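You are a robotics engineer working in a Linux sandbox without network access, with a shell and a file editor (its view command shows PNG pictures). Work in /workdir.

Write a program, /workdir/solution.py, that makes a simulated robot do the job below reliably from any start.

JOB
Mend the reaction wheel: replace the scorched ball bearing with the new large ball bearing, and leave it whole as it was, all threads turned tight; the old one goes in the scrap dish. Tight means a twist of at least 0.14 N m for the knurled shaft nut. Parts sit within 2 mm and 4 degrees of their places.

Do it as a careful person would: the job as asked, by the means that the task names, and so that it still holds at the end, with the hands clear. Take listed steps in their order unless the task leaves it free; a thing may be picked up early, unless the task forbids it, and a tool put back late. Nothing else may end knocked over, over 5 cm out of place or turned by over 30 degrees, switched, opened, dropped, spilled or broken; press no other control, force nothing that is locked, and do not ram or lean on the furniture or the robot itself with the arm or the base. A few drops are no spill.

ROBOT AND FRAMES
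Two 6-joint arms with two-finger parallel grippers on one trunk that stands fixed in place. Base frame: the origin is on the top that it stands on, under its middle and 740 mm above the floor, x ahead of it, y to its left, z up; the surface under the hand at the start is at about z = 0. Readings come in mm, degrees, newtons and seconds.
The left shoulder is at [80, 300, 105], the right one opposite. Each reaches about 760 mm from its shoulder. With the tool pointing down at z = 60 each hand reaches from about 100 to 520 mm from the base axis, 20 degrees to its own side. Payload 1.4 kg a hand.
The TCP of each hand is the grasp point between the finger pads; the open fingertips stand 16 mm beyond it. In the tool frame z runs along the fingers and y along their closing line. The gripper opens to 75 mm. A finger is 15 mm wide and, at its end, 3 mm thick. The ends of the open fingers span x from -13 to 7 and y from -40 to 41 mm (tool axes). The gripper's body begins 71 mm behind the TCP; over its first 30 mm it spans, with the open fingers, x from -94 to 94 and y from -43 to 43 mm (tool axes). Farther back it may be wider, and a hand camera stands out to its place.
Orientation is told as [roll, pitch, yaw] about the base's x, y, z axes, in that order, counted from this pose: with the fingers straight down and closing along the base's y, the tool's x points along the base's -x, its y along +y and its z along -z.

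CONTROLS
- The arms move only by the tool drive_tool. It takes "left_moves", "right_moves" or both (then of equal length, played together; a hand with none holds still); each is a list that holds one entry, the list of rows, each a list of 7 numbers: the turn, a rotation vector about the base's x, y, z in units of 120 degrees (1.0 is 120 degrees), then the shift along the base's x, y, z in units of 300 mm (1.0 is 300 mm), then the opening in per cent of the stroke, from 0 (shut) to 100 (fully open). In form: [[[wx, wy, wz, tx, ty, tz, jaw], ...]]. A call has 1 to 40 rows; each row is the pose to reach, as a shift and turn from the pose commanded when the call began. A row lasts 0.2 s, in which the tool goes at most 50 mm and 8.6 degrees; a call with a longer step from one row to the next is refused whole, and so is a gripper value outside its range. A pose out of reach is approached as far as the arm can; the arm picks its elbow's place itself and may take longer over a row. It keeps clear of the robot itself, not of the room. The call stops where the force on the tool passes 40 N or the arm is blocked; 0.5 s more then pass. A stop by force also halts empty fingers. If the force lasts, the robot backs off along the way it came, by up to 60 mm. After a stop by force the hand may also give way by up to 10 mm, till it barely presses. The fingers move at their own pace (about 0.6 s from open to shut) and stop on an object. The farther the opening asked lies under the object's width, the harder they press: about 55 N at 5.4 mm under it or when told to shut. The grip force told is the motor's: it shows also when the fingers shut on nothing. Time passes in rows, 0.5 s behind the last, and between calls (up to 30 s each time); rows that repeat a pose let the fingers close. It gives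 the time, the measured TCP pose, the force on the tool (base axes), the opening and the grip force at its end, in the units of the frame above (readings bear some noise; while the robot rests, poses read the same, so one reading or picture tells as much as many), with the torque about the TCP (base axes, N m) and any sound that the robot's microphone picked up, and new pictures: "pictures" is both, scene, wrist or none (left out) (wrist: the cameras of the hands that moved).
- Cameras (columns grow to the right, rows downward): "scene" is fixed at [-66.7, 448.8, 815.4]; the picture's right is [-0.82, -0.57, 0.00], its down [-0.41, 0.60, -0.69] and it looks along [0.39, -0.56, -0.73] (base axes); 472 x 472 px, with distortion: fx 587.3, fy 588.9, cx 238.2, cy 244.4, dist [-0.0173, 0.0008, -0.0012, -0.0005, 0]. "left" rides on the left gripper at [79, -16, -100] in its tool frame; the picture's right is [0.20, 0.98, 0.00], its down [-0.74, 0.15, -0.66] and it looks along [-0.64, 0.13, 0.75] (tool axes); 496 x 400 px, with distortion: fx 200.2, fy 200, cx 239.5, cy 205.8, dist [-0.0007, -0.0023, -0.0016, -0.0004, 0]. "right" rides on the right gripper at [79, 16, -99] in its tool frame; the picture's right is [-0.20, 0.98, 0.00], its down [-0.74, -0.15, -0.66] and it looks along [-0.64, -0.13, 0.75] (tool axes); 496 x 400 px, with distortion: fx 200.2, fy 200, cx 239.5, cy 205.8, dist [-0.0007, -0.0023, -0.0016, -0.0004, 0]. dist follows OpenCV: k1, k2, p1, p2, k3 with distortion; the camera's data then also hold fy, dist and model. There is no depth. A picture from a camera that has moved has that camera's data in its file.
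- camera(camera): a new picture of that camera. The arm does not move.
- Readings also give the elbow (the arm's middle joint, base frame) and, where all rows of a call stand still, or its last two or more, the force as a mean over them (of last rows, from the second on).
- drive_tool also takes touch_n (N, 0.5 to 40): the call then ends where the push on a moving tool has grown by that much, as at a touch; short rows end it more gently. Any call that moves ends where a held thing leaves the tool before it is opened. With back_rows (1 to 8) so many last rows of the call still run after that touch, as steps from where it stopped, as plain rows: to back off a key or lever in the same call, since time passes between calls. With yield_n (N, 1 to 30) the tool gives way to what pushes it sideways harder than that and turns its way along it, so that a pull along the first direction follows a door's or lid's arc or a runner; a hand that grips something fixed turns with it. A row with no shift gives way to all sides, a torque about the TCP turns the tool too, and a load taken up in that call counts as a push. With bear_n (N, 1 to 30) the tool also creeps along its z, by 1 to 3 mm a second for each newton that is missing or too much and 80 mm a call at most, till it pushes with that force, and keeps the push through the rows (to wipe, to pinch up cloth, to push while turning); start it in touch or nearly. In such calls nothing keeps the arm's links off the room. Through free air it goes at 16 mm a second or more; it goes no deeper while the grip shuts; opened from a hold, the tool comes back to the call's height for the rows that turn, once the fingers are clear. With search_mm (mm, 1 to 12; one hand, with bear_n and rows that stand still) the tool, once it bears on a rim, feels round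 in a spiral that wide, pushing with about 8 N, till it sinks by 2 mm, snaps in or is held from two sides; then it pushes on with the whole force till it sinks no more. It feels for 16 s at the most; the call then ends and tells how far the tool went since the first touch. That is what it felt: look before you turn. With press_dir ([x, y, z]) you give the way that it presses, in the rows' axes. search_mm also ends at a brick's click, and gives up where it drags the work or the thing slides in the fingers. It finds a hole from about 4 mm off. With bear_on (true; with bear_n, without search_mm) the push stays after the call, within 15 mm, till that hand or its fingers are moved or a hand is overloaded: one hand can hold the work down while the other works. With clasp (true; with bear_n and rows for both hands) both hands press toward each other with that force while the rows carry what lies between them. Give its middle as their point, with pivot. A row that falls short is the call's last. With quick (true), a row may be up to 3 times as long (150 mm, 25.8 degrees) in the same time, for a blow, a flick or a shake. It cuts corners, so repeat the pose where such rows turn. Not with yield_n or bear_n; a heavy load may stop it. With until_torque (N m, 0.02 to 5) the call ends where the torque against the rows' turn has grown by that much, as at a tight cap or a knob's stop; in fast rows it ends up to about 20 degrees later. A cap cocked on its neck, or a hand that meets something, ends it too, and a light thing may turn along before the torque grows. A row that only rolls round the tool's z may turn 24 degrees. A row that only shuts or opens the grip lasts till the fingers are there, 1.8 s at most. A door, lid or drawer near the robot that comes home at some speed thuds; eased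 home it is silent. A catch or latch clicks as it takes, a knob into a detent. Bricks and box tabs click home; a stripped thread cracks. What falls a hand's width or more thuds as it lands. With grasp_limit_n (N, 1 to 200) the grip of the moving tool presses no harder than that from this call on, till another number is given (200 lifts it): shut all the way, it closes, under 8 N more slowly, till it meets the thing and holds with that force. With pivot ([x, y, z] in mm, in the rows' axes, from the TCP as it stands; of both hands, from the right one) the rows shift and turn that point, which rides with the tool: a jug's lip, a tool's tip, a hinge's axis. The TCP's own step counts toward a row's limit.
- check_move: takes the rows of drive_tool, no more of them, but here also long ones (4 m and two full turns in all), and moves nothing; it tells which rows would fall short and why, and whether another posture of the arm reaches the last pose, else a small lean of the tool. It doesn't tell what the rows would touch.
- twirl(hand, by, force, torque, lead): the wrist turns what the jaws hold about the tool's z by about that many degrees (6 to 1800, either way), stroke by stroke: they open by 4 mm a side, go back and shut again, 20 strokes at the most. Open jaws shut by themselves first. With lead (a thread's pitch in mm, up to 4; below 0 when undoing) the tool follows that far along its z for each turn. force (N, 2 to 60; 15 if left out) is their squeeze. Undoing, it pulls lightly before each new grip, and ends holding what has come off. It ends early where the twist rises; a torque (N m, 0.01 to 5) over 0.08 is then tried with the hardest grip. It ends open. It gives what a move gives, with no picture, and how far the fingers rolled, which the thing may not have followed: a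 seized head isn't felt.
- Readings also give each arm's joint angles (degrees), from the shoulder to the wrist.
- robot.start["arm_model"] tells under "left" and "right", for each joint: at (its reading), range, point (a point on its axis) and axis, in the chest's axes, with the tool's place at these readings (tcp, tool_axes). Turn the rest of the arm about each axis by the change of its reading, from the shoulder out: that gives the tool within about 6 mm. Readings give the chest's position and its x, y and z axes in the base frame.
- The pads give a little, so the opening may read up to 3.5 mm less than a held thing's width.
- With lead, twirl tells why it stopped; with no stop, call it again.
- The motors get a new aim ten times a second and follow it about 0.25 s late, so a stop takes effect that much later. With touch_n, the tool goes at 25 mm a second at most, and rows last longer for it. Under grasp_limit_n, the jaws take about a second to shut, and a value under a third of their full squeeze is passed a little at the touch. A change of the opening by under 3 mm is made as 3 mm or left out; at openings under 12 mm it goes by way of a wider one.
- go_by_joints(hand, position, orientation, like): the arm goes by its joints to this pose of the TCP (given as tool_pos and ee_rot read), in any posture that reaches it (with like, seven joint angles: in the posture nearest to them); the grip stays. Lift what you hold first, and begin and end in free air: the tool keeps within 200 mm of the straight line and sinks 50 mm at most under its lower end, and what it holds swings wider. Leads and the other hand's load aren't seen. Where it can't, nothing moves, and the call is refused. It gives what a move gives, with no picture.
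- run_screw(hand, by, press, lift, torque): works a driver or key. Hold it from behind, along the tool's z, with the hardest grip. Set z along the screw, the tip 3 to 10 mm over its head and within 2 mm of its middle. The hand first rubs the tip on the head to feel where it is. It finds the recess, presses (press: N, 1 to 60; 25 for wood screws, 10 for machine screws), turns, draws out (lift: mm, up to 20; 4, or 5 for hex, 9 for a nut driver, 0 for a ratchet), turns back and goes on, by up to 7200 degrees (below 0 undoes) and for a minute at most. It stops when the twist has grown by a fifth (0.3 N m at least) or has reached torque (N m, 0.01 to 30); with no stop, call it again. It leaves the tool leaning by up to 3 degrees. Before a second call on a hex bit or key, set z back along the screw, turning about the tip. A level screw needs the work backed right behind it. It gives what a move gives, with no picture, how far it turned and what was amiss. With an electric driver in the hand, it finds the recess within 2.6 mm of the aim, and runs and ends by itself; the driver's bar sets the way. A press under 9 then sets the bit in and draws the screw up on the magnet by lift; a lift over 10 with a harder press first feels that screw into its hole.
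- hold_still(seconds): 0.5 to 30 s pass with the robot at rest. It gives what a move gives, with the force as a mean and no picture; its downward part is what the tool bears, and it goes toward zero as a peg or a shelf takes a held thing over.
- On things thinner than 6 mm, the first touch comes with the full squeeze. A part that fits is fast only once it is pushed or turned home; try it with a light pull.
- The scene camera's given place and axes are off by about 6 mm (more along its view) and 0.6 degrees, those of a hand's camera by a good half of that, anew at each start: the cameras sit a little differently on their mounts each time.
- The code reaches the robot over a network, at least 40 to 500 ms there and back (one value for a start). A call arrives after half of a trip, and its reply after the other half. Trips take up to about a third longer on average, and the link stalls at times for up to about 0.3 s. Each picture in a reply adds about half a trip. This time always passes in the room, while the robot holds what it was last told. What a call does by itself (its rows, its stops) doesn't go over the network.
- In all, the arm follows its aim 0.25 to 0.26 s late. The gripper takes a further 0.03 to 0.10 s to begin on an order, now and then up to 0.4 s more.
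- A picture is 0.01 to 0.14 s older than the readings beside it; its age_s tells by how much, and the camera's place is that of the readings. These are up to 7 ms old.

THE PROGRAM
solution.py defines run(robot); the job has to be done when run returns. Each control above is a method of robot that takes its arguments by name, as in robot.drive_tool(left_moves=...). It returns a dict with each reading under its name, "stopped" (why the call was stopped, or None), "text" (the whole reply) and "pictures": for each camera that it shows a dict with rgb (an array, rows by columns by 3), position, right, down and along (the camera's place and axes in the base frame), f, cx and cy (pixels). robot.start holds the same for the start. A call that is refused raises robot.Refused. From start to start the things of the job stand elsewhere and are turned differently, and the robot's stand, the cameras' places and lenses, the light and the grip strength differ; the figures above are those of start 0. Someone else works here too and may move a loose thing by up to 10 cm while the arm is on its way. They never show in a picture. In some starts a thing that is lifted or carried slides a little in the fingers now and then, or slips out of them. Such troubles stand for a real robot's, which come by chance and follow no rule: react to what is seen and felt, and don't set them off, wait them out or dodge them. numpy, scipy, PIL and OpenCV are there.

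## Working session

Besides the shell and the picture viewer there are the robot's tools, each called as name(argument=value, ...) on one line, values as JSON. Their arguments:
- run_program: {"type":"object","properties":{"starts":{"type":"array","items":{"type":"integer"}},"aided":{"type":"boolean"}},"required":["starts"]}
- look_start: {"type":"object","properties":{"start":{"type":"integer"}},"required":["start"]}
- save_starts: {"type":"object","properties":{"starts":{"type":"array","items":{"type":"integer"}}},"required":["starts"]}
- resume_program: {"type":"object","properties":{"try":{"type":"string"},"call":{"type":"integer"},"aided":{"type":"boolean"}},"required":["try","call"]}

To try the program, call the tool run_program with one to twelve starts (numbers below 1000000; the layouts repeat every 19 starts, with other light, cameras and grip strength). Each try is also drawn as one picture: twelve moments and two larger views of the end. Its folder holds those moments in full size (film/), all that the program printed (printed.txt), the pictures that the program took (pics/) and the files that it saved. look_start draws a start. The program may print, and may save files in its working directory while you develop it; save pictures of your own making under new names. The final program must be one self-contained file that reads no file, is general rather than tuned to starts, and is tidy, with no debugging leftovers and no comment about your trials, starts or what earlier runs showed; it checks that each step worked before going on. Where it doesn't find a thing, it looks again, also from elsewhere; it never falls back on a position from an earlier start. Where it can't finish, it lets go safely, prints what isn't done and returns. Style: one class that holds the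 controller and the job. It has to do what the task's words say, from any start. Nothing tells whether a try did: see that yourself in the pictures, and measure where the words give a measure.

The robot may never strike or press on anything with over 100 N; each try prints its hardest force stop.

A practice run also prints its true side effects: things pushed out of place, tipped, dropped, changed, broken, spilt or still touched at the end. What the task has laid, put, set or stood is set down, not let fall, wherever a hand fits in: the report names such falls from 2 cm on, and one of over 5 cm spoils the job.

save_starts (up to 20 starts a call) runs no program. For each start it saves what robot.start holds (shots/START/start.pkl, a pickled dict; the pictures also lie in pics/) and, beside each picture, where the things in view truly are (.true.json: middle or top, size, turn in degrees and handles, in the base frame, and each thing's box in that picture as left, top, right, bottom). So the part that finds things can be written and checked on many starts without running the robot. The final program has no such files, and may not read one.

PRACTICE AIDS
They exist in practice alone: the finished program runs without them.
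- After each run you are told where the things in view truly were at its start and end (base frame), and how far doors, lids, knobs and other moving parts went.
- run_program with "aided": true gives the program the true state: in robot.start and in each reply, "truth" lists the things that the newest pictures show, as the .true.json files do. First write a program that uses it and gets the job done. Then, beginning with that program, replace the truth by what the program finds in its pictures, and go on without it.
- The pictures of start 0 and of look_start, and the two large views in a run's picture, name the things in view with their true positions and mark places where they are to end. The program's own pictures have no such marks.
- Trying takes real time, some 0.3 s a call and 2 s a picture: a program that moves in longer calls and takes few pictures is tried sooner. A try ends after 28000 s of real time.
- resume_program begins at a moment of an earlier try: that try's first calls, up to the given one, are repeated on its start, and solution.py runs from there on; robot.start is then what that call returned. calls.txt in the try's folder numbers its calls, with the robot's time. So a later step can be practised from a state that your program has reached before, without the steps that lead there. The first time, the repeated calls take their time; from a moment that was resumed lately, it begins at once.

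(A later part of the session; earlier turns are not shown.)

```bash
cd /workdir; grep -v "reg True" runs/016_start2/printed.txt | cut -c1-230 | awk '/take the flywheel off/{p=1} p' | head -330
```

```text
== take the flywheel off: checkpoint 63 t=159 bias [0.10 -0.03 -0.10 0.07 0.02 0.26] lag [0.25 0.62 0.41 0.17 0.30 0.45] err [-0.4 0.5 -0.8 -2.1 -0.9 1.8] jig [233.5 26.4 0.2] {'dish': '[46 -292]', 'new bearing': '[-87 -167]', 'co
   TRUTH large bal [-83 -171] z0 tilt0 | wheel cov [43 169] z0 tilt0 | scrap dis [50 -290] z0 tilt0 | flywheel [0 0] z27 tilt0 | small bal [0 0] z54 tilt0 | knurled s [-127 39] z0 tilt0
 64 t162 go [-0.5 0.8 101.0] miss [1.0 -0.2 1.1 0.1 0.1 0.0] F [-1.5 2.5 -0.3] Tz 0.04 w 59.2 
 65 t164 go [-0.5 0.8 57.0] miss [0.7 0.6 -1.1 0.0 0.1 -0.1] F [-0.3 -0.4 1.3] Tz -0.02 w 59.2 
 66 t165 go [-0.5 0.8 57.0] miss [0.9 -1.0 1.2 -0.7 -0.2 -0.2] F [-0.5 1.1 -0.5] Tz 0.01 w 59.2 
 67 jaw 0 -> 41.5 56.5 moved [0.3 0.1 0.0 -0.1 0.1 0.1]
 68 t169 go [-0.8 2.0 69.7] miss [0.4 -0.9 8.8 -0.2 -0.2 0.1] F [-2.2 4.0 -12.1] Tz 0.03 w 41.5 {'push': 0.0}
 69 t170 go [-0.8 2.0 72.9] miss [-0.4 0.4 1.6 -0.3 -0.3 0.1] F [0.3 -0.3 -3.9] Tz -0.02 w 41.5 {'push': 0.0}
 70 t172 go [-0.8 2.0 111.7] miss [0.6 -1.2 -0.1 -0.3 -0.3 0.1] F [0.1 0.2 -4.9] Tz -0.04 w 41.5 
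 71 t177 go [41.1 347.8 44.7] miss [0.2 -2.7 0.5 -0.4 -0.5 -0.2] F [-0.9 -0.4 -2.6] Tz 0.03 w 41.5 
     reg False 
     fit flywheel 64 0.68 at [41.18 350.84 16.95] tilt [1.1 0.1] moved [-0.4 0.2 1.5 -0.3 0.4] sd [0.08 0.06 0.12 0.19 0.16]
 72 t179 go [41.4 347.5 27.2] miss [-2.0 -1.0 -0.1 -0.1 -0.0 -0.0] F [2.2 1.1 4.9] Tz -0.03 w 41.5 {'push': -4.7}
 73 jaw 55 -> 54.6 0.1 moved [-0.9 -0.5 -1.5 -0.0 0.1 0.2]
 74 t182 go [42.4 348.0 62.7] miss [-0.9 -0.3 -2.1 0.0 0.0 -0.0] F [-0.3 -0.6 -1.6] Tz 0.03 w 54.6 
== scrap the old bearing: checkpoint 74 t=182 bias [0.06 -0.26 -0.07 -0.06 -0.32 -0.03] lag [0.27 0.49 0.72 0.49 0.25 0.61] err [-0.4 0.5 -0.8 -2.2 -0.9 1.9] jig [233.5 26.6 0.3] {'dish': '[46 -293]', 'new bearing': '[-87 -168]', 
   TRUTH large bal [-83 -171] z0 tilt0 | wheel cov [43 169] z0 tilt0 | scrap dis [50 -290] z0 tilt0 | flywheel [45 346] z0 tilt0 | small bal [45 346] z27 tilt0 | knurled s [-127 39] z0 tilt0
 75 t187 go [-0.5 0.8 101.0] miss [0.8 0.9 -3.0 0.7 -0.3 0.4] F [0.3 0.9 -0.6] Tz 0.00 w 47.7 
 76 t190 go [-0.5 0.8 43.0] miss [0.9 0.6 -0.2 0.3 -0.1 -0.2] F [-0.3 0.3 1.4] Tz -0.01 w 47.7 
 77 t191 go [-0.5 0.8 43.0] miss [0.2 1.0 1.1 0.2 -0.3 0.0] F [-0.1 1.2 -0.5] Tz 0.04 w 47.7 
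 78 jaw 0 -> 30.4 57.2 moved [0.1 -0.1 -0.2 -0.1 -0.1 -0.0]
 79 t194 go [0.5 0.8 55.9] miss [0.8 -1.2 12.8 -0.2 -0.1 0.1] F [-2.4 2.4 -15.3] Tz -0.05 w 30.4 {'push': 0.0}
 80 t195 go [0.5 0.8 47.0] miss [0.8 -1.3 3.9 -0.2 -0.1 0.1] F [-1.6 1.6 -15.0] Tz -0.05 w 30.4 {'push': 6.4}
 81 t196 go [0.5 0.8 47.1] miss [0.5 -1.2 3.3 -0.2 -0.1 0.0] F [-0.9 0.7 -16.0] Tz -0.04 w 30.4 {'push': 12.8}
 82 t197 go [0.5 0.8 47.8] miss [0.8 -1.7 -3.3 -0.3 -0.2 -0.0] F [0.3 -1.2 -16.8] Tz -0.01 w 30.4 {'push': 19.200000000000003}
 83 t199 go [0.5 0.8 63.1] miss [0.9 -1.9 -3.9 -0.4 -0.2 -0.0] F [0.8 -0.5 -17.4] Tz 0.01 w 30.4 {'push': 19.200000000000003}
 84 t200 go [0.5 0.8 79.0] miss [4.7 -8.2 -35.3 0.9 0.8 -0.0] F [0.5 -0.7 -2.2] Tz 0.01 w 30.4 {'push': 19.200000000000003}
 85 t202 go [0.5 0.8 98.9] miss [-2.6 3.7 -5.3 1.2 0.9 -0.1] F [0.7 -0.4 0.1] Tz 0.01 w 30.4 
 86 t206 go [42.5 -284.2 62.9] miss [0.6 -0.4 -3.5 0.5 -0.5 -0.5] F [-2.7 5.4 -2.0] Tz 0.04 w 30.4 
     reg False 
     dish (76, np.float64(0.84), '[47.8 -291.1 1.6]', 90)
 87 t209 go [45.5 -282.6 29.3] miss [-1.9 2.0 -2.6 0.6 0.6 -0.2] F [-2.5 5.0 -0.9] Tz -0.01 w 30.4 
 88 jaw 40 -> 40.6 0.0 moved [0.2 -0.5 0.7 -0.0 -0.0 -0.0]
 89 t212 go [47.5 -285.1 72.7] miss [0.1 -0.5 13.3 -0.8 -0.3 0.0] F [-0.6 1.4 -2.3] Tz 0.04 w 40.6 
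     reg False 
     dish (59, np.float64(0.57), '[52.5 -311.8 -1.1]', 91)
== fit the new bearing: checkpoint 89 t=212 bias [0.14 0.24 -0.37 0.10 0.21 0.13] lag [0.30 0.77 0.82 0.45 0.25 0.43] err [-0.5 0.5 -0.7 -2.2 -0.9 1.9] jig [233.9 26.9 0.4] {'dish': '[53 -312]', 'new bearing': '[-88 -168]', 'cover
   TRUTH large bal [-83 -171] z0 tilt0 | wheel cov [43 169] z0 tilt0 | scrap dis [50 -290] z0 tilt0 | flywheel [45 346] z0 tilt0 | small bal [45 346] z27 tilt0 | knurled s [-127 39] z0 tilt0 | scorched  [52 -290] z4 tilt0
 90 t216 go [-88.8 -167.5 44.0] miss [-1.1 -2.1 4.7 -0.8 -0.1 0.1] F [0.6 -2.4 0.4] Tz -0.02 w 51.5 
     fit new bearing 5 0.08 at [306.57 121.57 -0.17] tilt [-0.0 -0.0] moved [-9.4 1.1 -0.2 0.0 -0.0] sd [3.27 1.88 0.93 0.30 0.30]
     fit new bearing 60 1.00 at [-84.62 -172.56 1.82] tilt [0.1 0.1] moved [-1.1 0.2 1.8 -0.1 0.1] sd [0.28 0.08 0.41 0.28 0.28]
 91 t217 go [-85.6 -172.2 19.3] miss [0.2 -0.2 -1.1 0.1 0.0 -0.2] F [-1.1 0.3 0.3] Tz -0.01 w 51.5 
     fit new bearing 60 1.00 at [-84.16 -172.94 1.07] tilt [0.3 0.1] moved [0.5 -0.4 -0.7 -0.0 0.2] sd [0.27 0.07 0.35 0.27 0.27]
 92 t218 go [-85.1 -172.6 18.1] miss [1.1 -0.4 -1.3 -0.2 -0.1 -0.3] F [-0.1 -0.4 2.3] Tz -0.02 w 51.5 
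     fit new bearing 60 1.00 at [-84.26 -173.27 1.35] tilt [0.3 0.0] moved [-0.1 -0.3 0.3 0.1 0.1] sd [0.27 0.07 0.34 0.27 0.27]
 93 jaw 0 -> 30.7 56.6 moved [0.3 -0.5 -0.5 -0.3 -0.1 -0.4]
 94 t222 go [-86.2 -172.6 36.8] miss [-1.0 0.9 -1.0 0.1 0.1 0.0] F [0.6 0.2 -1.1] Tz 0.00 w 30.7 
     fit new bearing 55 1.00 at [-82.47 -174.40 19.53] tilt [0.2 -0.2] moved [-0.4 0.2 -0.3 0.4 0.4] sd [0.43 0.13 0.49 0.58 0.56]
 95 t226 go [-0.9 1.4 100.7] miss [-0.5 1.5 -0.3 0.3 0.3 0.1] F [0.1 -1.4 0.9] Tz 0.03 w 30.7 
     fit new bearing 28 0.51 at [0.26 0.24 85.27] tilt [-0.7 0.5] moved [0.0 -0.0 -0.1 0.2 0.1] sd [0.27 0.32 0.56 0.70 0.72]
 96 t227 go [-1.0 1.5 97.8] miss [-0.4 -0.0 3.1 -0.7 -0.0 0.2] F [0.3 -0.9 1.2] Tz -0.03 w 30.7 
     fit new bearing 30 0.55 at [0.55 0.31 76.70] tilt [0.1 -0.9] moved [0.0 0.0 -0.1 0.3 0.1] sd [0.25 0.31 0.54 0.65 0.71]
 97 t228 go [-1.0 1.5 97.9] miss [-1.1 -0.5 0.6 -0.4 -0.0 -0.1] F [1.6 -1.6 -0.1] Tz -0.01 w 30.7 
     fit new bearing 29 0.53 at [0.69 0.23 79.00] tilt [0.2 -0.6] moved [-0.0 0.0 -0.1 0.2 0.1] sd [0.26 0.31 0.56 0.70 0.71]
 98 t230 go [-1.1 1.5 83.9] miss [-0.7 0.7 -2.6 0.5 0.3 -0.0] F [0.9 -1.8 0.6] Tz 0.03 w 30.7 
     fit new bearing 28 0.51 at [0.66 -0.48 68.58] tilt [-0.2 0.3] moved [0.0 0.0 -0.1 0.2 0.1] sd [0.27 0.32 0.56 0.70 0.71]
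 99 t231 go [-1.1 1.6 84.0] miss [1.0 1.1 -0.1 0.2 0.1 0.2] F [-0.4 0.1 1.1] Tz 0.00 w 30.7 
     fit new bearing 29 0.53 at [-0.98 -1.31 66.29] tilt [-0.1 0.2] moved [0.0 0.0 -0.0 0.1 0.0] sd [0.26 0.32 0.54 0.65 0.71]
 100 t232 go [-1.1 1.6 84.0] miss [1.9 -0.7 2.1 -0.8 -0.6 0.2] F [-0.7 1.0 -1.7] Tz 0.05 w 30.7 
     fit new bearing 28 0.51 at [-1.54 0.69 63.81] tilt [0.6 -0.8] moved [-0.0 0.0 0.0 0.1 0.1] sd [0.27 0.32 0.57 0.70 0.71]
 101 t234 go [-1.1 1.6 84.0] miss [-1.1 -0.1 0.8 0.2 0.0 -0.3] F [-0.5 -1.1 -0.3] Tz -0.07 w 30.7 
     fit new bearing 31 0.56 at [0.51 0.45 65.51] tilt [0.2 0.2] moved [-0.1 0.0 0.1 -0.1 0.1] sd [0.25 0.32 0.52 0.63 0.71]
 102 t235 go [-1.1 1.5 69.4] miss [-0.2 -0.2 -8.6 0.3 -0.1 -0.3] F [0.5 -0.9 6.7] Tz 0.02 w 30.7 {'push': -0.0}
 103 t236 go [-1.1 1.5 66.0] miss [-0.2 -0.4 -9.3 0.5 0.0 -0.2] F [0.4 -2.0 8.2] Tz 0.03 w 30.7 {'push': -0.0}
 104 t238 go [-1.1 1.5 71.4] miss [0.2 -0.4 -3.3 0.5 0.0 -0.1] F [1.6 -0.7 9.2] Tz -0.03 w 30.7 {'push': -6.800000000000001}
 105 t239 go [-1.1 1.5 70.7] miss [0.4 0.1 -2.2 0.5 0.0 -0.0] F [0.0 1.0 15.3] Tz -0.01 w 30.7 {'push': -13.200000000000001}
 106 t240 go [-1.1 1.5 68.9] miss [0.3 0.6 9.2 -0.3 -0.6 -0.0] F [-1.2 1.9 14.1] Tz -0.04 w 30.7 {'push': -19.6}
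 107 t242 go [-1.1 1.5 47.7] miss [0.5 0.8 3.1 0.3 -0.2 0.0] F [0.0 0.1 14.9] Tz 0.00 w 30.7 {'push': -19.6}
 108 t242 go [-1.1 1.5 42.9] miss [0.6 0.9 -0.1 0.3 -0.2 -0.1] F [-1.1 -0.1 21.1] Tz -0.02 w 30.7 {'push': -19.6}
 109 t244 go [-1.1 1.5 42.9] miss [1.1 1.2 0.2 0.3 -0.2 0.0] F [-0.2 2.9 26.2] Tz 0.04 w 30.7 {'push': -26.0}
 110 t245 go [-1.1 1.5 42.9] miss [1.6 -0.1 4.3 -0.4 -0.7 -0.0] F [-3.4 1.0 29.7] Tz 0.02 w 30.7 {'push': -32.4}
 111 t246 go [-1.1 1.5 42.9] miss [0.6 1.4 0.5 0.3 -0.2 -0.1] F [-3.3 1.8 25.7] Tz 0.03 w 30.7 {'push': -32.4}
 112 t248 go [-1.1 1.5 42.4] miss [0.2 -0.0 -1.4 0.3 -0.1 -0.1] F [0.2 -2.5 -1.4] Tz 0.00 w 30.7 
 113 jaw 44 -> 43.7 0.1 moved [0.4 -0.2 -0.1 -0.1 -0.1 -0.0]
 114 t251 go [-0.5 0.8 101.0] miss [-2.3 2.9 -3.3 0.8 0.2 0.1] F [-2.2 2.9 -1.7] Tz -0.03 w 47.7 
 115 t252 go [-0.5 0.8 101.0] miss [-2.0 0.8 -0.9 0.1 0.3 0.0] F [0.4 -0.8 1.2] Tz -0.03 w 47.7 
     fit new bearing 47 0.78 at [0.00 0.11 27.14] tilt [-0.5 1.1] moved [0.0 0.1 0.7 -1.1 -0.5] sd [0.21 0.22 0.48 0.83 0.81]
     shaft height new bearing 1.47
Trying again, as the new bearing is not home.
== recover: checkpoint 115 t=252 bias [0.13 -0.31 0.02 -0.04 -0.02 0.01] lag [0.38 0.66 0.73 0.19 0.46 0.57] err [-0.5 0.6 -0.8 -2.2 -1.0 1.8] jig [233.2 26.9 0.2] {'dish': '[54 -312]', 'cover': '[41 168]', 'nut': '[-128 39]', 'fl
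   TRUTH large bal [0 0] z26 tilt0 | wheel cov [43 169] z0 tilt0 | scrap dis [41 -277] z0 tilt0 | flywheel [45 346] z0 tilt0 | small bal [45 346] z27 tilt0 | knurled s [-127 39] z0 tilt0 | scorched  [52 -290] z4 tilt0
 116 jaw 61.7 -> 61.7 0.0 moved [-0.4 0.6 -0.6 0.2 0.1 0.0]
 117 t255 go [0.5 0.3 126.5] miss [-0.2 0.7 0.5 0.2 0.1 0.0] F [-0.3 1.4 -1.3] Tz -0.01 w 61.7 
 118 t256 go [-1.5 2.3 131.0] miss [1.3 -0.9 -1.0 0.1 -0.2 0.1] F [-0.3 0.5 0.9] Tz 0.02 w 45.9 
     fit new bearing 46 0.77 at [0.00 0.06 26.98] tilt [-0.6 0.6] moved [0.0 0.1 1.4 -0.6 -0.6] sd [0.21 0.23 0.48 0.78 0.78]
     shaft height new bearing 1.22
== recovered: checkpoint 118 t=256 bias [0.13 -0.16 -0.05 -0.11 0.10 0.01] lag [0.39 0.57 0.69 0.23 0.40 0.57] err [-0.5 0.6 -0.8 -2.2 -1.0 1.8] jig [233.3 27.0 0.2] {'dish': '[54 -312]', 'cover': '[41 168]', 'nut': '[-129 39]', '
   TRUTH large bal [0 0] z26 tilt0 | wheel cov [43 169] z0 tilt0 | scrap dis [41 -277] z0 tilt0 | flywheel [45 346] z0 tilt0 | small bal [45 346] z27 tilt0 | knurled s [-127 39] z0 tilt0 | scorched  [52 -290] z4 tilt0
 119 t258 go [-0.5 0.8 101.0] miss [-0.6 0.9 -2.1 0.4 0.5 -0.0] F [-1.5 1.6 -1.2] Tz -0.03 w 48.7 
 120 t261 go [-0.5 0.8 44.2] miss [1.0 -1.9 0.6 -0.4 -0.2 0.3] F [-1.3 0.8 0.6] Tz 0.00 w 48.7 
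 121 t262 go [-0.5 0.8 44.2] miss [0.2 1.4 -0.1 0.1 0.2 0.2] F [-1.7 3.1 0.0] Tz -0.01 w 48.7 
 122 t263 go [-0.5 0.8 44.2] miss [1.6 -0.7 0.2 -0.0 -0.1 0.1] F [1.0 -2.7 -0.6] Tz 0.04 w 48.7 
 123 t264 go [-0.5 0.8 44.2] miss [-0.7 -0.4 -0.5 -0.0 -0.1 -0.1] F [-1.9 1.5 -0.5] Tz -0.03 w 48.7 
 124 jaw 0 -> 30.7 57.0 moved [-0.2 -0.2 -0.1 -0.1 0.0 0.0]
 125 t266 go [-0.0 1.1 42.8] miss [-0.1 0.1 -2.0 0.0 0.0 0.0] F [-1.4 -0.1 2.0] Tz 0.03 w 30.7 {'push': -0.0}
 126 t268 go [-0.0 1.1 42.8] miss [-0.1 0.2 -1.8 0.0 0.0 0.0] F [0.7 -1.2 10.6] Tz 0.00 w 30.7 {'push': -6.800000000000001}
 127 t269 go [-0.0 1.1 42.8] miss [-0.2 0.3 -1.5 0.0 -0.0 0.0] F [-1.1 0.0 14.6] Tz 0.00 w 30.7 {'push': -13.200000000000001}
 128 t270 go [-0.0 1.1 42.8] miss [-0.3 0.5 -0.8 0.0 -0.0 0.0] F [-0.5 1.6 22.5] Tz 0.01 w 30.7 {'push': -19.6}
 129 t271 go [-0.0 1.1 42.8] miss [-0.1 0.6 -0.6 0.1 -0.1 0.0] F [-2.2 0.5 24.8] Tz 0.00 w 30.7 {'push': -26.0}
 130 t272 go [-0.0 1.1 42.8] miss [0.8 -0.7 1.0 -0.3 -0.3 0.0] F [-1.5 -0.7 29.3] Tz -0.01 w 30.7 {'push': -32.4}
 131 t275 go [-0.0 1.1 41.8] miss [-0.2 0.2 -3.1 0.3 0.1 -0.0] F [0.8 -2.2 0.7] Tz -0.01 w 30.7 
 132 jaw 44 -> 43.7 0.1 moved [0.1 -0.2 -0.2 -0.0 -0.0 -0.0]
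 133 t278 go [-0.5 0.8 101.0] miss [-1.0 0.5 0.1 0.2 -0.1 -0.0] F [-0.7 2.0 -1.2] Tz 0.00 w 47.7 
     fit new bearing 46 0.77 at [0.01 0.17 27.10] tilt [-0.0 0.6] moved [0.0 0.2 0.7 -0.6 -0.0] sd [0.21 0.22 0.48 0.81 0.78]
     shaft height new bearing 1.28
== fit the flywheel: checkpoint 133 t=278 bias [0.13 -0.01 -0.07 -0.11 0.03 0.08] lag [0.38 0.60 0.41 0.30 0.37 0.52] err [-0.5 0.6 -0.7 -2.2 -1.0 1.8] jig [233.2 27.1 0.2] {'dish': '[54 -312]', 'cover': '[41 168]', 'nut': '[-128 
   TRUTH large bal [0 0] z26 tilt0 | wheel cov [43 169] z0 tilt0 | scrap dis [41 -277] z0 tilt0 | flywheel [45 346] z0 tilt0 | small bal [45 346] z27 tilt0 | knurled s [-127 39] z0 tilt0 | scorched  [52 -290] z4 tilt0
 134 t283 go [43.8 348.6 71.0] miss [-0.9 -1.9 -0.9 -0.5 -0.2 0.0] F [0.6 -0.2 0.7] Tz 0.02 w 62.9 
     reg False 
     fit flywheel 75 0.63 at [44.39 348.60 -0.32] tilt [0.7 -0.0] moved [1.8 0.7 -0.3 0.0 0.7] sd [0.10 0.06 0.18 0.20 0.19]
 135 t285 go [43.4 348.3 30.2] miss [-0.4 -0.8 0.4 -0.0 0.0 -0.2] F [1.8 -0.2 0.8] Tz -0.05 w 62.9 
     reg False 
     fit flywheel 67 0.68 at [43.88 348.66 -0.61] tilt [1.0 -0.0] moved [-0.5 0.1 -0.3 -0.0 0.3] sd [0.08 0.06 0.12 0.17 0.14]
 136 jaw 0 -> 41.5 57.2 moved [-0.1 -0.2 0.0 -0.0 0.0 0.2]
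 137 t288 go [43.3 348.9 47.8] miss [1.3 -0.8 0.9 0.0 -0.3 -0.1] F [0.2 -0.6 -5.6] Tz 0.00 w 41.5 
     reg False 
     fit flywheel 66 0.67 at [42.14 349.97 16.54] tilt [0.7 -0.2] moved [-0.3 0.5 0.1 0.2 0.4] sd [0.08 0.06 0.12 0.18 0.16]
 138 t294 go [-0.3 0.5 113.3] miss [2.0 -0.1 -0.2 0.4 -0.4 -0.2] F [2.1 -3.4 -2.8] Tz 0.01 w 41.5 
     fit flywheel 78 0.80 at [-2.92 -1.39 82.77] tilt [-0.2 0.8] moved [0.2 -0.2 -0.5 -0.3 -0.4] sd [0.07 0.07 0.12 0.16 0.17]
 139 t295 go [-0.3 0.5 110.8] miss [1.0 -1.6 -0.4 -0.2 -0.3 0.1] F [-1.4 1.0 -3.5] Tz 0.06 w 41.5 
     fit flywheel 80 0.82 at [0.18 2.16 79.94] tilt [-0.2 -0.1] moved [0.1 -0.0 -0.1 -0.0 -0.3] sd [0.07 0.07 0.12 0.16 0.17]
 140 t296 go [-0.3 0.5 111.0] miss [-0.5 -1.0 0.7 -0.3 0.0 -0.0] F [-1.2 1.9 -5.0] Tz -0.03 w 41.5 
     fit flywheel 77 0.79 at [0.43 0.73 79.21] tilt [0.0 -0.1] moved [-0.0 -0.0 0.0 -0.1 0.0] sd [0.07 0.07 0.12 0.16 0.17]
 141 t298 go [-0.3 0.5 96.1] miss [0.6 -0.0 -2.3 -0.1 0.0 0.0] F [0.7 0.3 -4.2] Tz -0.01 w 41.5 {'push': -0.0}
 142 t300 go [-0.3 0.5 86.5] miss [1.1 -0.7 1.5 -0.2 -0.1 0.0] F [0.1 -0.9 -2.9] Tz 0.02 w 41.5 {'push': -0.0}
 143 t301 go [-0.3 0.5 72.9] miss [-0.0 0.2 -1.2 0.3 0.3 -0.0] F [-0.2 -1.0 -3.1] Tz 0.06 w 41.5 {'push': -0.0}
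 144 t302 go [-0.3 0.5 62.1] miss [0.1 0.6 -2.3 0.6 0.3 -0.0] F [0.0 -0.9 -1.4] Tz 0.02 w 41.5 {'push': -0.0}
 145 t304 go [-0.3 0.5 56.9] miss [0.1 0.6 -1.8 0.4 0.2 -0.0] F [-0.1 -0.4 -2.3] Tz 0.01 w 41.5 {'push': -0.0}
 146 t305 go [-0.3 0.5 56.9] miss [0.2 0.3 -1.6 0.2 0.0 -0.0] F [-1.4 1.8 -4.0] Tz -0.01 w 41.5 {'push': -0.0}
 147 t306 go [-0.3 0.5 56.9] miss [-0.5 1.3 -0.9 0.4 0.2 -0.0] F [0.3 -3.1 10.6] Tz -0.01 w 41.5 {'push': -10.100000000000001}
 148 t307 go [-0.3 0.5 56.9] miss [-0.5 1.4 -0.5 0.3 0.2 -0.0] F [-1.7 0.8 12.9] Tz 0.00 w 41.5 {'push': -16.5}
 149 t308 go [-0.3 0.5 56.9] miss [-0.5 1.4 -0.2 0.3 0.2 -0.0] F [-0.3 -2.1 23.4] Tz 0.05 w 41.5 {'push': -22.900000000000002}
 150 t310 go [-0.3 0.5 56.9] miss [0.0 0.6 0.9 0.2 0.0 -0.0] F [-1.8 -1.0 26.6] Tz 0.06 w 41.5 {'push': -29.3}
 151 t311 go [-0.3 0.5 56.9] miss [-0.6 1.5 3.1 -0.2 -0.2 -0.0] F [-3.3 2.7 29.3] Tz -0.01 w 41.5 {'push': -35.7}
 152 t314 go [-0.3 0.5 53.8] miss [-0.4 0.7 -4.6 0.3 0.2 -0.0] F [0.6 -2.3 0.0] Tz 0.05 w 41.5 
 153 jaw 55 -> 54.6 0.0 moved [-0.5 0.7 0.3 -0.0 -0.0 -0.0]
 154 t316 go [-0.5 0.8 101.0] miss [0.6 0.7 1.8 0.3 0.0 0.1] F [-0.9 1.8 -1.3] Tz -0.03 w 59.5 
     fit flywheel 111 0.94 at [0.26 0.29 27.43] tilt [0.7 -0.2] moved [0.3 0.3 0.8 0.2 0.7] sd [0.08 0.07 0.17 0.19 0.21]
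< truncated lines 139-188 >
...76 guess 2.76
 186 jaw 0 -> 26.7 30.9 moved [0.8 -1.6 -0.5 -0.4 -0.3 0.4]
 187 t406 go [1.6 0.7 84.5] miss [-0.4 0.1 -1.0 0.0 0.1 -0.6] F [-0.2 -2.0 1.0] Tz 0.03 w 26.7 {'push': np.float64(-0.0)}
 188 t410 go [-0.6 -0.8 86.0] miss [-0.5 -0.1 0.2 -0.1 0.0 -0.4] F [2.6 -1.8 0.9] Tz -0.04 w 43.7 {'jaw': 44}
     nut height 2.0 guess 1.99
 189 jaw 0 -> 27.0 33.4 moved [-0.0 -0.2 -0.2 -0.1 0.0 -0.0]
 190 t416 go [0.5 0.4 84.7] miss [-0.3 -0.1 -1.0 -0.0 -0.1 -0.2] F [-1.3 -2.6 1.8] Tz 0.04 w 27.0 {'push': np.float64(-0.0)}
 191 t420 go [-0.6 -0.8 85.2] miss [-0.4 1.5 0.2 0.1 0.1 0.0] F [1.5 -0.1 0.0] Tz -0.05 w 44.0 {'jaw': 44}
     nut height 1.17 guess 1.24
 192 t421 go [-0.6 -0.8 85.2] miss [0.5 -0.5 0.3 0.1 -0.0 0.1] F [2.0 -2.2 0.4] Tz 0.00 w 44.0 
     nut height 1.22 guess 1.17
 193 jaw 0 -> 26.7 31.5 moved [1.0 -0.2 0.4 -0.2 -0.1 0.2]
 195 t435 go [0.4 0.0 84.4] miss [-0.4 -0.7 -0.9 0.2 0.1 -0.4] F [0.1 -2.5 0.6] Tz 0.08 w 26.4 
 196 t439 go [-0.6 -0.8 84.5] miss [0.1 -0.1 -0.8 -0.0 0.1 0.1] F [1.8 -1.8 1.5] Tz -0.02 w 44.6 {'jaw': 44}
     nut height 0.54 guess 0.45
 197 jaw 0 -> 26.7 33.8 moved [0.2 -0.1 -1.0 -0.1 -0.1 0.4]
   !! 198 stopped in row 21 (left hand): the torque grew by the amount asked; the commanded pose is now the measured one ['stopped in row 21 (left hand): the torque grew by the amount asked; the commanded pose is now the measured 
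 199 t448 go [0.9 0.4 83.2] miss [2.5 0.9 -0.4 -0.1 0.2 -138.7] F [1.1 -0.9 0.6] Tz -0.06 w 26.4 
 200 t451 go [-0.6 -0.8 84.0] miss [1.0 0.7 0.8 -0.1 -0.3 -0.3] F [1.7 -2.1 0.9] Tz -0.02 w 44.6 {'jaw': 44}
     nut height -0.09 guess 0.00
 201 jaw 0 -> 27.0 31.2 moved [0.2 -0.3 0.6 -0.1 -0.1 0.0]
   !! 202 stopped in row 4 (left hand): the torque grew by the amount asked; the commanded pose is now the measured one ['stopped in row 4 (left hand): the torque grew by the amount asked; the commanded pose is now the measured on
 203 t456 go [0.6 0.9 84.3] miss [-0.1 1.7 0.6 -0.0 -0.1 139.7] F [-1.1 0.0 0.2] Tz 0.06 w 27.0 
 204 jaw 44 -> 44.0 0.1 moved [-0.0 -0.1 0.0 -0.1 0.1 0.0]
 205 t458 go [0.7 -0.8 113.7] miss [-0.5 -0.1 0.3 0.0 0.0 -0.1] F [0.5 1.0 -2.0] Tz -0.03 w 44.0 
== fit the cover: checkpoint 205 t=458 bias [-0.08 -0.15 0.02 -0.04 0.04 -0.16] lag [0.33 0.62 0.49 0.31 0.35 0.42] err [-0.5 0.5 -0.5 -2.4 -0.9 1.9] jig [233.3 27.3 0.3] {'dish': '[54 -312]', 'cover': '[41 168]'}
   TRUTH large bal [0 0] z26 tilt0 | wheel cov [43 169] z0 tilt0 | scrap dis [41 -277] z0 tilt0 | flywheel [0 0] z27 tilt0 | small bal [0 0] z54 tilt0 | knurled s [0 0] z65 tilt0 | scorched  [45 -279] z4 tilt0
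 206 t464 go [40.1 168.1 120.0] miss [1.1 -1.3 -1.5 0.0 0.2 -0.3] F [2.1 -0.7 1.2] Tz 0.00 w 49.9 
     fit cover 15 0.38 at [309.97 -238.12 1.48] tilt [0.1 0.1] moved [-13.8 -0.1 1.5 -0.1 0.1] sd [1.79 2.64 1.12 0.28 0.28]
     fit cover 60 0.58 at [41.12 170.29 3.86] tilt [0.4 -0.3] moved [-0.1 0.2 3.9 0.3 0.4] sd [0.11 0.09 0.18 0.12 0.13]
 207 t466 go [40.2 170.7 90.9] miss [0.3 -0.1 0.2 -0.0 -0.1 0.0] F [-0.2 0.6 0.4] Tz -0.01 w 49.9 
     fit cover 61 0.84 at [41.32 170.31 3.48] tilt [0.4 0.0] moved [0.1 -0.1 -0.4 -0.3 0.0] sd [0.10 0.08 0.15 0.11 0.11]
 208 t467 go [40.4 170.7 90.0] miss [0.7 0.5 0.9 0.1 -0.2 0.0] F [0.6 -0.3 1.2] Tz 0.02 w 49.9 
     fit cover 61 0.84 at [41.32 170.22 3.31] tilt [0.4 0.1] moved [0.1 -0.0 -0.2 -0.0 -0.0] sd [0.10 0.07 0.14 0.11 0.11]
 209 jaw 0 -> 28.8 56.9 moved [0.3 0.0 -0.1 0.0 -0.0 -0.0]
 210 t470 go [39.9 171.0 106.9] miss [0.2 -1.1 -0.7 -0.1 -0.2 0.0] F [0.4 0.9 -2.7] Tz -0.03 w 28.8 
     fit cover 68 0.80 at [41.91 171.06 21.22] tilt [0.2 -0.1] moved [-0.2 -0.1 -0.2 -0.0 0.2] sd [0.09 0.07 0.12 0.10 0.10]
 211 t474 go [-5.6 9.1 172.2] miss [0.0 -1.5 0.0 0.0 0.2 0.5] F [-1.9 3.1 -4.2] Tz -0.02 w 28.8 
     fit cover 48 0.56 at [-1.63 1.08 85.89] tilt [-3.1 5.5] moved [0.3 -0.4 0.1 -0.8 0.1] sd [0.11 0.12 0.13 0.15 0.12]
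 212 t475 go [-6.0 8.3 171.2] miss [-0.7 0.1 -0.7 -0.2 -0.0 0.4] F [-1.3 2.8 -3.2] Tz -0.05 w 28.8 
     fit cover 46 0.54 at [0.86 0.19 86.28] tilt [-3.5 5.0] moved [0.2 -0.1 -0.1 -0.2 -0.1] sd [0.14 0.14 0.13 0.21 0.16]
 213 t476 go [-7.6 10.8 170.9] miss [-0.2 0.2 -0.2 -0.1 0.2 -0.3] F [2.3 -2.0 -0.5] Tz -0.02 w 28.8 
     fit cover 47 0.55 at [0.05 0.42 86.18] tilt [-4.5 6.3] moved [-0.1 0.2 0.0 0.3 0.0] sd [0.12 0.12 0.13 0.17 0.13]
 214 t479 go [-1.2 0.9 113.8] miss [0.6 -2.1 -2.0 -0.1 -0.1 -0.2] F [-1.0 0.3 -1.1] Tz 0.03 w 28.8 
     fit cover 54 0.63 at [1.55 1.22 29.14] tilt [-0.5 -0.2] moved [1.0 -0.6 -1.4 0.2 -0.6] sd [0.10 0.12 0.15 0.12 0.10]
 215 t481 go [-1.2 1.8 115.2] miss [-0.8 -0.2 -0.6 -0.1 0.5 -0.3] F [-0.3 -0.3 -0.2] Tz 0.00 w 28.8 
     fit cover 55 0.64 at [1.98 0.31 28.24] tilt [-0.8 0.0] moved [0.3 -0.2 -0.2 -0.2 -0.3] sd [0.09 0.11 0.15 0.13 0.10]
 216 t482 go [-1.0 1.8 104.5] miss [0.3 0.2 -3.9 0.2 0.1 0.1] F [-0.2 0.1 6.6] Tz 0.02 w 28.8 {'push': -0.0}
 217 t483 go [-1.0 1.8 104.5] miss [0.3 0.2 -4.0 0.1 0.1 0.1] F [0.1 1.0 4.7] Tz -0.01 w 28.8 {'push': -0.0}
 218 t484 go [-1.0 1.8 104.5] miss [-0.2 1.1 -2.8 0.2 0.1 0.1] F [-0.7 0.5 10.7] Tz -0.06 w 28.8 {'push': -8.4}
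   !! 219 None ['heard: snap']
 219 t486 go [-1.0 1.8 104.5] miss [0.7 0.2 -1.6 0.0 -0.1 0.1] F [-1.5 -0.6 17.2] Tz -0.10 w 28.8 {'push': -14.8}
 220 t487 go [-1.0 1.8 104.5] miss [0.7 0.4 -1.1 0.0 -0.1 0.0] F [-1.4 0.1 22.2] Tz -0.16 w 28.8 {'push': -21.200000000000003}
 221 t488 go [-1.0 1.8 104.5] miss [1.2 -0.4 0.3 -0.2 -0.3 0.0] F [-1.2 -0.3 28.7] Tz 0.05 w 28.8 {'push': -27.6}
 222 t490 go [-1.0 1.8 104.5] miss [1.2 -0.5 1.1 -0.3 -0.3 0.0] F [-1.6 1.1 30.0] Tz -0.02 w 28.8 {'push': -34.0}
 223 t492 go [-1.0 1.8 103.3] miss [0.6 -0.7 -3.7 0.1 0.0 0.0] F [-0.8 -2.9 1.5] Tz 0.06 w 28.8 
 224 jaw 42 -> 41.9 0.1 moved [0.1 0.1 -0.0 0.0 -0.0 -0.0]
 225 t496 go [-1.4 2.3 131.0] miss [1.4 -2.4 1.9 -0.0 -0.0 -0.0] F [0.2 1.3 -0.2] Tz -0.03 w 45.6 
 226 t497 go [-1.4 2.3 131.0] miss [-0.1 -0.9 2.8 -0.3 -0.2 -0.1] F [-0.5 2.0 -0.8] Tz -0.03 w 45.6 
     fit cover 61 0.69 at [0.27 -0.12 19.26] tilt [-0.8 0.6] moved [0.3 -0.1 1.7 -0.6 -0.8] sd [0.10 0.11 0.21 0.12 0.12]
     shaft height cover 2.21
Trying again, as the cover is not home.
== recover: checkpoint 226 t=497 bias [0.07 0.17 -0.55 -0.04 -0.23 -0.15] lag [0.33 0.59 0.40 0.24 0.59 0.45] err [-0.5 0.6 -0.6 -2.4 -0.9 2.0] jig [233.5 27.2 0.3] {'dish': '[53 -312]'}
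   TRUTH large bal [0 0] z26 tilt0 | wheel cov [0 0] z18 tilt0 | scrap dis [41 -277] z0 tilt0 | flywheel [0 0] z27 tilt0 | small bal [0 0] z54 tilt0 | knurled s [0 0] z65 tilt0 | scorched  [45 -279] z4 tilt0
 227 jaw 59.6 -> 59.8 0.0 moved [0.1 -0.8 0.6 -0.1 -0.1 -0.1]
 228 t499 go [-1.8 2.2 153.7] miss [0.0 1.0 -0.2 0.1 0.1 0.1] F [-1.1 2.2 -1.3] Tz -0.02 w 59.8 
 229 t501 go [-1.4 2.3 131.0] miss [-0.6 0.4 -0.3 0.0 -0.0 -0.1] F [1.1 -2.3 0.4] Tz 0.04 w 45.6 
     fit cover 65 0.71 at [0.23 -0.15 18.88] tilt [-0.7 0.5] moved [0.2 -0.2 1.3 -0.5 -0.7] sd [0.10 0.11 0.19 0.13 0.12]
     shaft height cover 1.78
== recovered: checkpoint 229 t=501 bias [0.11 0.10 -0.43 -0.09 -0.20 -0.15] lag [0.31 0.63 0.47 0.27 0.61 0.45] err [-0.5 0.6 -0.6 -2.4 -0.9 2.0] jig [233.4 27.1 0.3] {'dish': '[53 -312]'}
   TRUTH large bal [0 0] z26 tilt0 | wheel cov [0 0] z18 tilt0 | scrap dis [41 -277] z0 tilt0 | flywheel [0 0] z27 tilt0 | small bal [0 0] z54 tilt0 | knurled s [0 0] z65 tilt0 | scorched  [45 -279] z4 tilt0
 230 t502 go [-1.4 2.3 132.8] miss [-0.1 -0.2 0.5 -0.1 -0.2 -0.0] F [-0.4 -1.4 -2.1] Tz 0.01 w 45.6 
 231 t504 go [-1.4 2.3 107.3] miss [-0.5 1.3 -4.8 0.8 0.4 0.0] F [-0.2 -1.5 0.8] Tz 0.00 w 45.6 
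 232 t505 go [-1.4 2.3 107.3] miss [-0.4 0.9 1.3 -0.1 -0.1 -0.1] F [0.1 0.1 0.5] Tz 0.00 w 45.6 
 233 jaw 0 -> 28.5 56.7 moved [-0.0 -0.0 0.0 -0.0 0.0 -0.1]
 234 t508 go [-1.1 1.5 103.4] miss [-0.0 0.1 -2.8 -0.0 -0.0 0.1] F [-0.8 -1.3 2.6] Tz -0.07 w 28.5 {'push': -0.0}
 235 t509 go [-1.1 1.5 103.4] miss [-0.0 0.0 -2.4 -0.0 -0.0 0.1] F [0.0 -1.0 11.6] Tz -0.15 w 28.5 {'push': -8.4}
 236 t510 go [-1.1 1.5 103.4] miss [0.1 -0.2 -2.1 0.2 0.1 0.1] F [-1.1 -0.2 14.9] Tz -0.10 w 28.5 {'push': -14.8}
 237 t511 go [-1.1 1.5 103.4] miss [0.1 -0.2 -1.8 0.1 0.1 0.1] F [-1.4 0.7 23.4] Tz -0.14 w 28.5 {'push': -21.200000000000003}
 238 t512 go [-1.1 1.5 103.4] miss [0.9 -1.2 1.9 -0.5 -0.3 0.1] F [-0.8 -0.9 27.6] Tz -0.09 w 28.5 {'push': -27.6}
 239 t514 go [-1.1 1.5 103.4] miss [0.9 -1.2 2.3 -0.6 -0.4 0.1] F [-1.1 0.1 27.0] Tz -0.09 w 28.5 {'push': -34.0}
 240 t516 go [-1.1 1.5 101.1] miss [0.0 0.1 -5.2 0.7 0.4 0.0] F [0.3 -0.8 0.6] Tz -0.14 w 28.5 
 241 jaw 42 -> 41.5 0.1 moved [-0.0 0.0 0.0 -0.0 -0.0 -0.0]
 242 t519 go [-1.4 2.3 131.0] miss [-0.6 1.3 -0.7 0.5 0.3 0.1] F [-2.4 2.1 -0.6] Tz 0.01 w 45.6 
     fit cover 59 0.63 at [0.15 -0.04 18.66] tilt [-0.8 0.4] moved [0.2 -0.0 1.1 -0.4 -0.8] sd [0.11 0.11 0.20 0.13 0.12]
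     shaft height cover 1.53
Trying again, as the cover is not home.
== recover: checkpoint 242 t=519 bias [0.12 -0.00 -0.25 0.05 -0.17 -0.15] lag [0.30 0.65 0.59 0.37 0.62 0.45] err [-0.5 0.6 -0.6 -2.4 -0.9 2.0] jig [233.4 27.1 0.3] {'dish': '[53 -312]'}
   TRUTH large bal [0 0] z26 tilt0 | wheel cov [0 0] z18 tilt0 | scrap dis [41 -277] z0 tilt0 | flywheel [0 0] z27 tilt0 | small bal [0 0] z54 tilt0 | knurled s [0 0] z65 tilt0 | scorched  [45 -279] z4 tilt0
 243 jaw 59.6 -> 59.5 0.0 moved [0.3 -0.4 -0.2 0.3 0.2 -0.0]
 244 t522 go [-1.0 0.6 156.3] miss [-0.3 0.5 0.2 0.1 0.1 -0.0] F [-2.7 3.8 -1.8] Tz -0.02 w 59.5 
 245 t523 go [-1.4 2.3 131.0] miss [-0.1 1.1 0.3 0.2 -0.1 0.2] F [0.5 -1.2 1.0] Tz -0.02 w 45.6 
     fit cover 62 0.68 at [0.34 -0.22 19.30] tilt [-1.1 0.9] moved [0.3 -0.2 1.7 -0.9 -1.1] sd [0.10 0.11 0.17 0.12 0.11]
     shaft height cover 2.69
== recovered: checkpoint 245 t=523 bias [0.12 -0.05 -0.21 0.11 -0.08 -0.08] lag [0.30 0.68 0.61 0.33 0.67 0.49] err [-0.5 0.6 -0.6 -2.4 -0.9 2.0] jig [233.6 27.2 0.3] {'dish': '[53 -312]'}
   TRUTH large bal [0 0] z26 tilt0 | wheel cov [0 0] z18 tilt0 | scrap dis [41 -277] z0 tilt0 | flywheel [0 0] z27 tilt0 | small bal [0 0] z54 tilt0 | knurled s [0 0] z65 tilt0 | scorched  [45 -279] z4 tilt0
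 246 t524 go [-1.4 2.3 133.7] miss [-0.3 -0.4 -1.5 0.0 0.3 -0.1] F [-1.1 1.6 -2.4] Tz 0.02 w 45.6 
 247 t526 go [-1.4 2.3 108.2] miss [0.9 -0.4 -1.1 -0.1 -0.2 0.1] F [0.2 -0.5 0.6] Tz 0.00 w 45.6 
 248 jaw 0 -> 28.8 57.1 moved [-0.2 -0.1 -1.5 -0.1 0.0 -0.2]
 249 t528 go [-2.2 2.3 104.1] miss [-0.1 0.1 -3.6 0.1 0.1 0.5] F [0.9 -1.5 5.4] Tz -0.11 w 28.8 {'push': -0.0}
 250 t530 go [-2.2 2.3 104.1] miss [-0.1 0.1 -3.2 -0.0 0.0 0.5] F [-0.5 -0.9 12.4] Tz -0.16 w 28.8 {'push': -8.4}
 251 t531 go [-2.2 2.3 104.1] miss [-0.4 0.0 -3.1 0.0 0.2 0.5] F [0.6 -1.5 19.0] Tz -0.03 w 28.8 {'push': -14.8}
 252 t532 go [-2.2 2.3 104.1] miss [-0.4 -0.1 -2.7 0.2 0.3 0.5] F [-0.6 1.1 22.3] Tz -0.09 w 28.8 {'push': -21.200000000000003}
 253 t534 go [-2.2 2.3 104.1] miss [0.5 -1.5 2.0 -0.6 -0.2 0.5] F [0.1 1.6 26.5] Tz -0.13 w 28.8 {'push': -27.6}
 254 t534 go [-2.2 2.3 104.1] miss [-0.2 0.1 -2.5 0.2 0.2 0.5] F [-1.9 0.5 22.6] Tz -0.15 w 28.8 {'push': -27.6}
 255 t536 go [-2.2 2.3 104.1] miss [0.6 -1.2 2.5 -0.5 -0.3 0.5] F [-1.9 1.3 33.5] Tz -0.10 w 28.8 {'push': -34.0}
 256 t537 go [-2.2 2.3 104.1] miss [0.5 -1.1 2.2 -0.4 -0.2 0.5] F [-2.7 0.6 26.2] Tz -0.13 w 28.8 {'push': -34.0}
 257 t540 go [-2.2 2.3 101.9] miss [-0.2 0.1 -5.9 0.8 0.6 0.2] F [0.7 -2.0 3.3] Tz -0.09 w 28.8 
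 258 jaw 42 -> 41.9 0.1 moved [-0.3 0.4 -1.5 0.1 0.1 0.0]
 259 t542 go [-1.4 2.3 131.0] miss [-0.2 0.3 0.5 -0.0 -0.1 0.2] F [-1.3 1.5 -1.7] Tz -0.07 w 45.6 
     fit cover 59 0.65 at [0.23 -0.06 19.01] tilt [-0.9 0.6] moved [0.2 -0.1 1.4 -0.6 -0.9] sd [0.10 0.11 0.20 0.12 0.12]
     shaft height cover 2.06
Trying again, as the cover is not home.
== recover: checkpoint 259 t=542 bias [0.11 -0.05 0.01 -0.17 0.01 -0.03] lag [0.31 0.58 0.63 0.42 0.66 0.56] err [-0.5 0.6 -0.6 -2.3 -0.9 2.0] jig [233.7 27.2 0.4] {'dish': '[53 -312]'}
   TRUTH large bal [0 0] z26 tilt0 | wheel cov [0 0] z18 tilt0 | scrap dis [41 -277] z0 tilt0 | flywheel [0 0] z27 tilt0 | small bal [0 0] z54 tilt0 | knurled s [0 0] z65 tilt0 | scorched  [45 -279] z4 tilt0
 260 jaw 59.6 -> 59.8 0.0 moved [0.3 0.1 -0.0 0.1 -0.1 0.1]
 261 t545 go [-1.0 2.5 155.5] miss [-0.5 0.7 0.3 0.2 0.1 0.0] F [-1.6 2.1 -2.1] Tz -0.02 w 59.8 
 262 t546 go [-1.4 2.3 131.0] miss [-0.2 0.8 2.3 -0.2 -0.3 -0.1] F [2.2 -2.5 1.5] Tz 0.01 w 45.6 
     fit cover 67 0.74 at [0.30 -0.12 19.23] tilt [-1.1 0.8] moved [0.3 -0.1 1.6 -0.8 -1.1] sd [0.10 0.11 0.18 0.12 0.10]
     shaft height cover 2.54
== recovered: checkpoint 262 t=546 bias [0.11 -0.28 0.05 -0.15 0.07 -0.08] lag [0.31 0.71 0.65 0.41 0.63 0.59] err [-0.5 0.6 -0.6 -2.3 -0.9 2.0] jig [233.6 27.2 0.3] {'dish': '[53 -312]'}
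   TRUTH large bal [0 0] z26 tilt0 | wheel cov [0 0] z18 tilt0 | scrap dis [41 -277] z0 tilt0 | flywheel [0 0] z27 tilt0 | small bal [0 0] z54 tilt0 | knurled s [0 0] z65 tilt0 | scorched  [45 -279] z4 tilt0
 263 t547 go [-1.4 2.3 133.5] miss [0.2 -0.6 -1.7 0.2 0.3 0.1] F [1.2 -2.5 0.1] Tz 0.03 w 45.6 
 264 t549 go [-1.4 2.3 108.0] miss [0.5 1.0 0.8 0.0 -0.2 0.0] F [0.4 0.2 0.9] Tz -0.06 w 45.6 
 265 t550 go [-1.4 2.3 108.0] miss [0.1 -1.2 2.2 -0.3 -0.0 0.0] F [-0.6 0.1 0.3] Tz 0.03 w 45.6 
 266 t551 go [-1.4 2.3 108.0] miss [-0.5 0.4 -2.1 0.2 0.1 -0.1] F [-0.6 0.4 -1.1] Tz -0.01 w 45.6 
 267 t552 go [-1.4 2.3 108.0] miss [0.1 0.8 0.5 0.4 0.2 0.2] F [1.4 -2.2 1.6] Tz 0.02 w 45.6 
 268 jaw 0 -> 28.5 56.9 moved [-0.1 0.3 -0.6 0.2 0.1 -0.1]
 269 t555 go [-1.2 2.0 103.1] miss [-0.0 0.0 -3.6 0.1 0.1 0.5] F [0.8 -0.6 3.8] Tz -0.18 w 28.5 {'push': -0.0}
 270 t557 go [-1.2 2.0 103.1] miss [-0.0 0.0 -3.1 0.0 0.0 0.5] F [1.5 -1.8 11.9] Tz -0.05 w 28.5 {'push': -8.4}
 271 t558 go [-1.2 2.0 103.1] miss [0.0 -0.0 -2.6 0.0 0.0 0.5] F [0.2 0.3 18.9] Tz -0.13 w 28.5 {'push': -14.8}
 272 t559 go [-1.2 2.0 103.1] miss [0.0 -0.1 -2.3 0.2 0.1 0.5] F [-1.2 0.4 20.8] Tz -0.08 w 28.5 {'push': -21.200000000000003}
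 273 t560 go [-1.2 2.0 103.1] miss [0.8 -1.2 1.9 -0.6 -0.4 0.5] F [-1.0 1.2 26.3] Tz -0.10 w 28.5 {'push': -27.6}
 274 t562 go [-1.2 2.0 103.1] miss [0.8 -1.2 -0.9 0.0 0.0 0.5] F [-0.1 -0.9 25.1] Tz -0.08 w 28.5 {'push': -27.6}
 275 t563 go [-1.2 2.0 103.1] miss [1.0 -1.5 2.7 -0.7 -0.5 0.4] F [-3.2 3.1 29.2] Tz -0.14 w 28.5 {'push': -34.0}
 276 t566 go [-1.2 2.0 100.4] miss [-0.1 0.1 -6.3 0.6 0.4 0.1] F [-0.3 -1.2 0.9] Tz -0.13 w 28.5 
 277 jaw 42 -> 41.5 0.1 moved [0.0 -0.0 0.0 -0.0 -0.0 -0.0]
 278 t568 go [-1.4 2.3 131.0] miss [0.0 0.0 -1.2 0.1 0.1 0.0] F [-0.9 1.3 -0.2] Tz -0.03 w 45.6 
     fit cover 59 0.64 at [0.14 -0.01 18.15] tilt [-0.8 0.4] moved [0.1 -0.0 1.3 -0.4 -0.8] sd [0.10 0.11 0.18 0.13 0.12]
     shaft height cover 1.05
== end: checkpoint 278 t=568 bias [0.07 0.03 -0.17 0.02 0.03 -0.05] lag [0.33 0.63 0.39 0.21 0.51 0.52] err [-0.5 0.6 -0.6 -2.3 -0.9 2.0] jig [233.6 27.2 0.3] {'dish': '[53 -312]'}
   TRUTH large bal [0 0] z26 tilt0 | wheel cov [0 0] z18 tilt0 | scrap dis [41 -277] z0 tilt0 | flywheel [0 0] z27 tilt0 | small bal [0 0] z54 tilt0 | knurled s [0 0] z65 tilt0 | scorched  [45 -279] z4 tilt0
```

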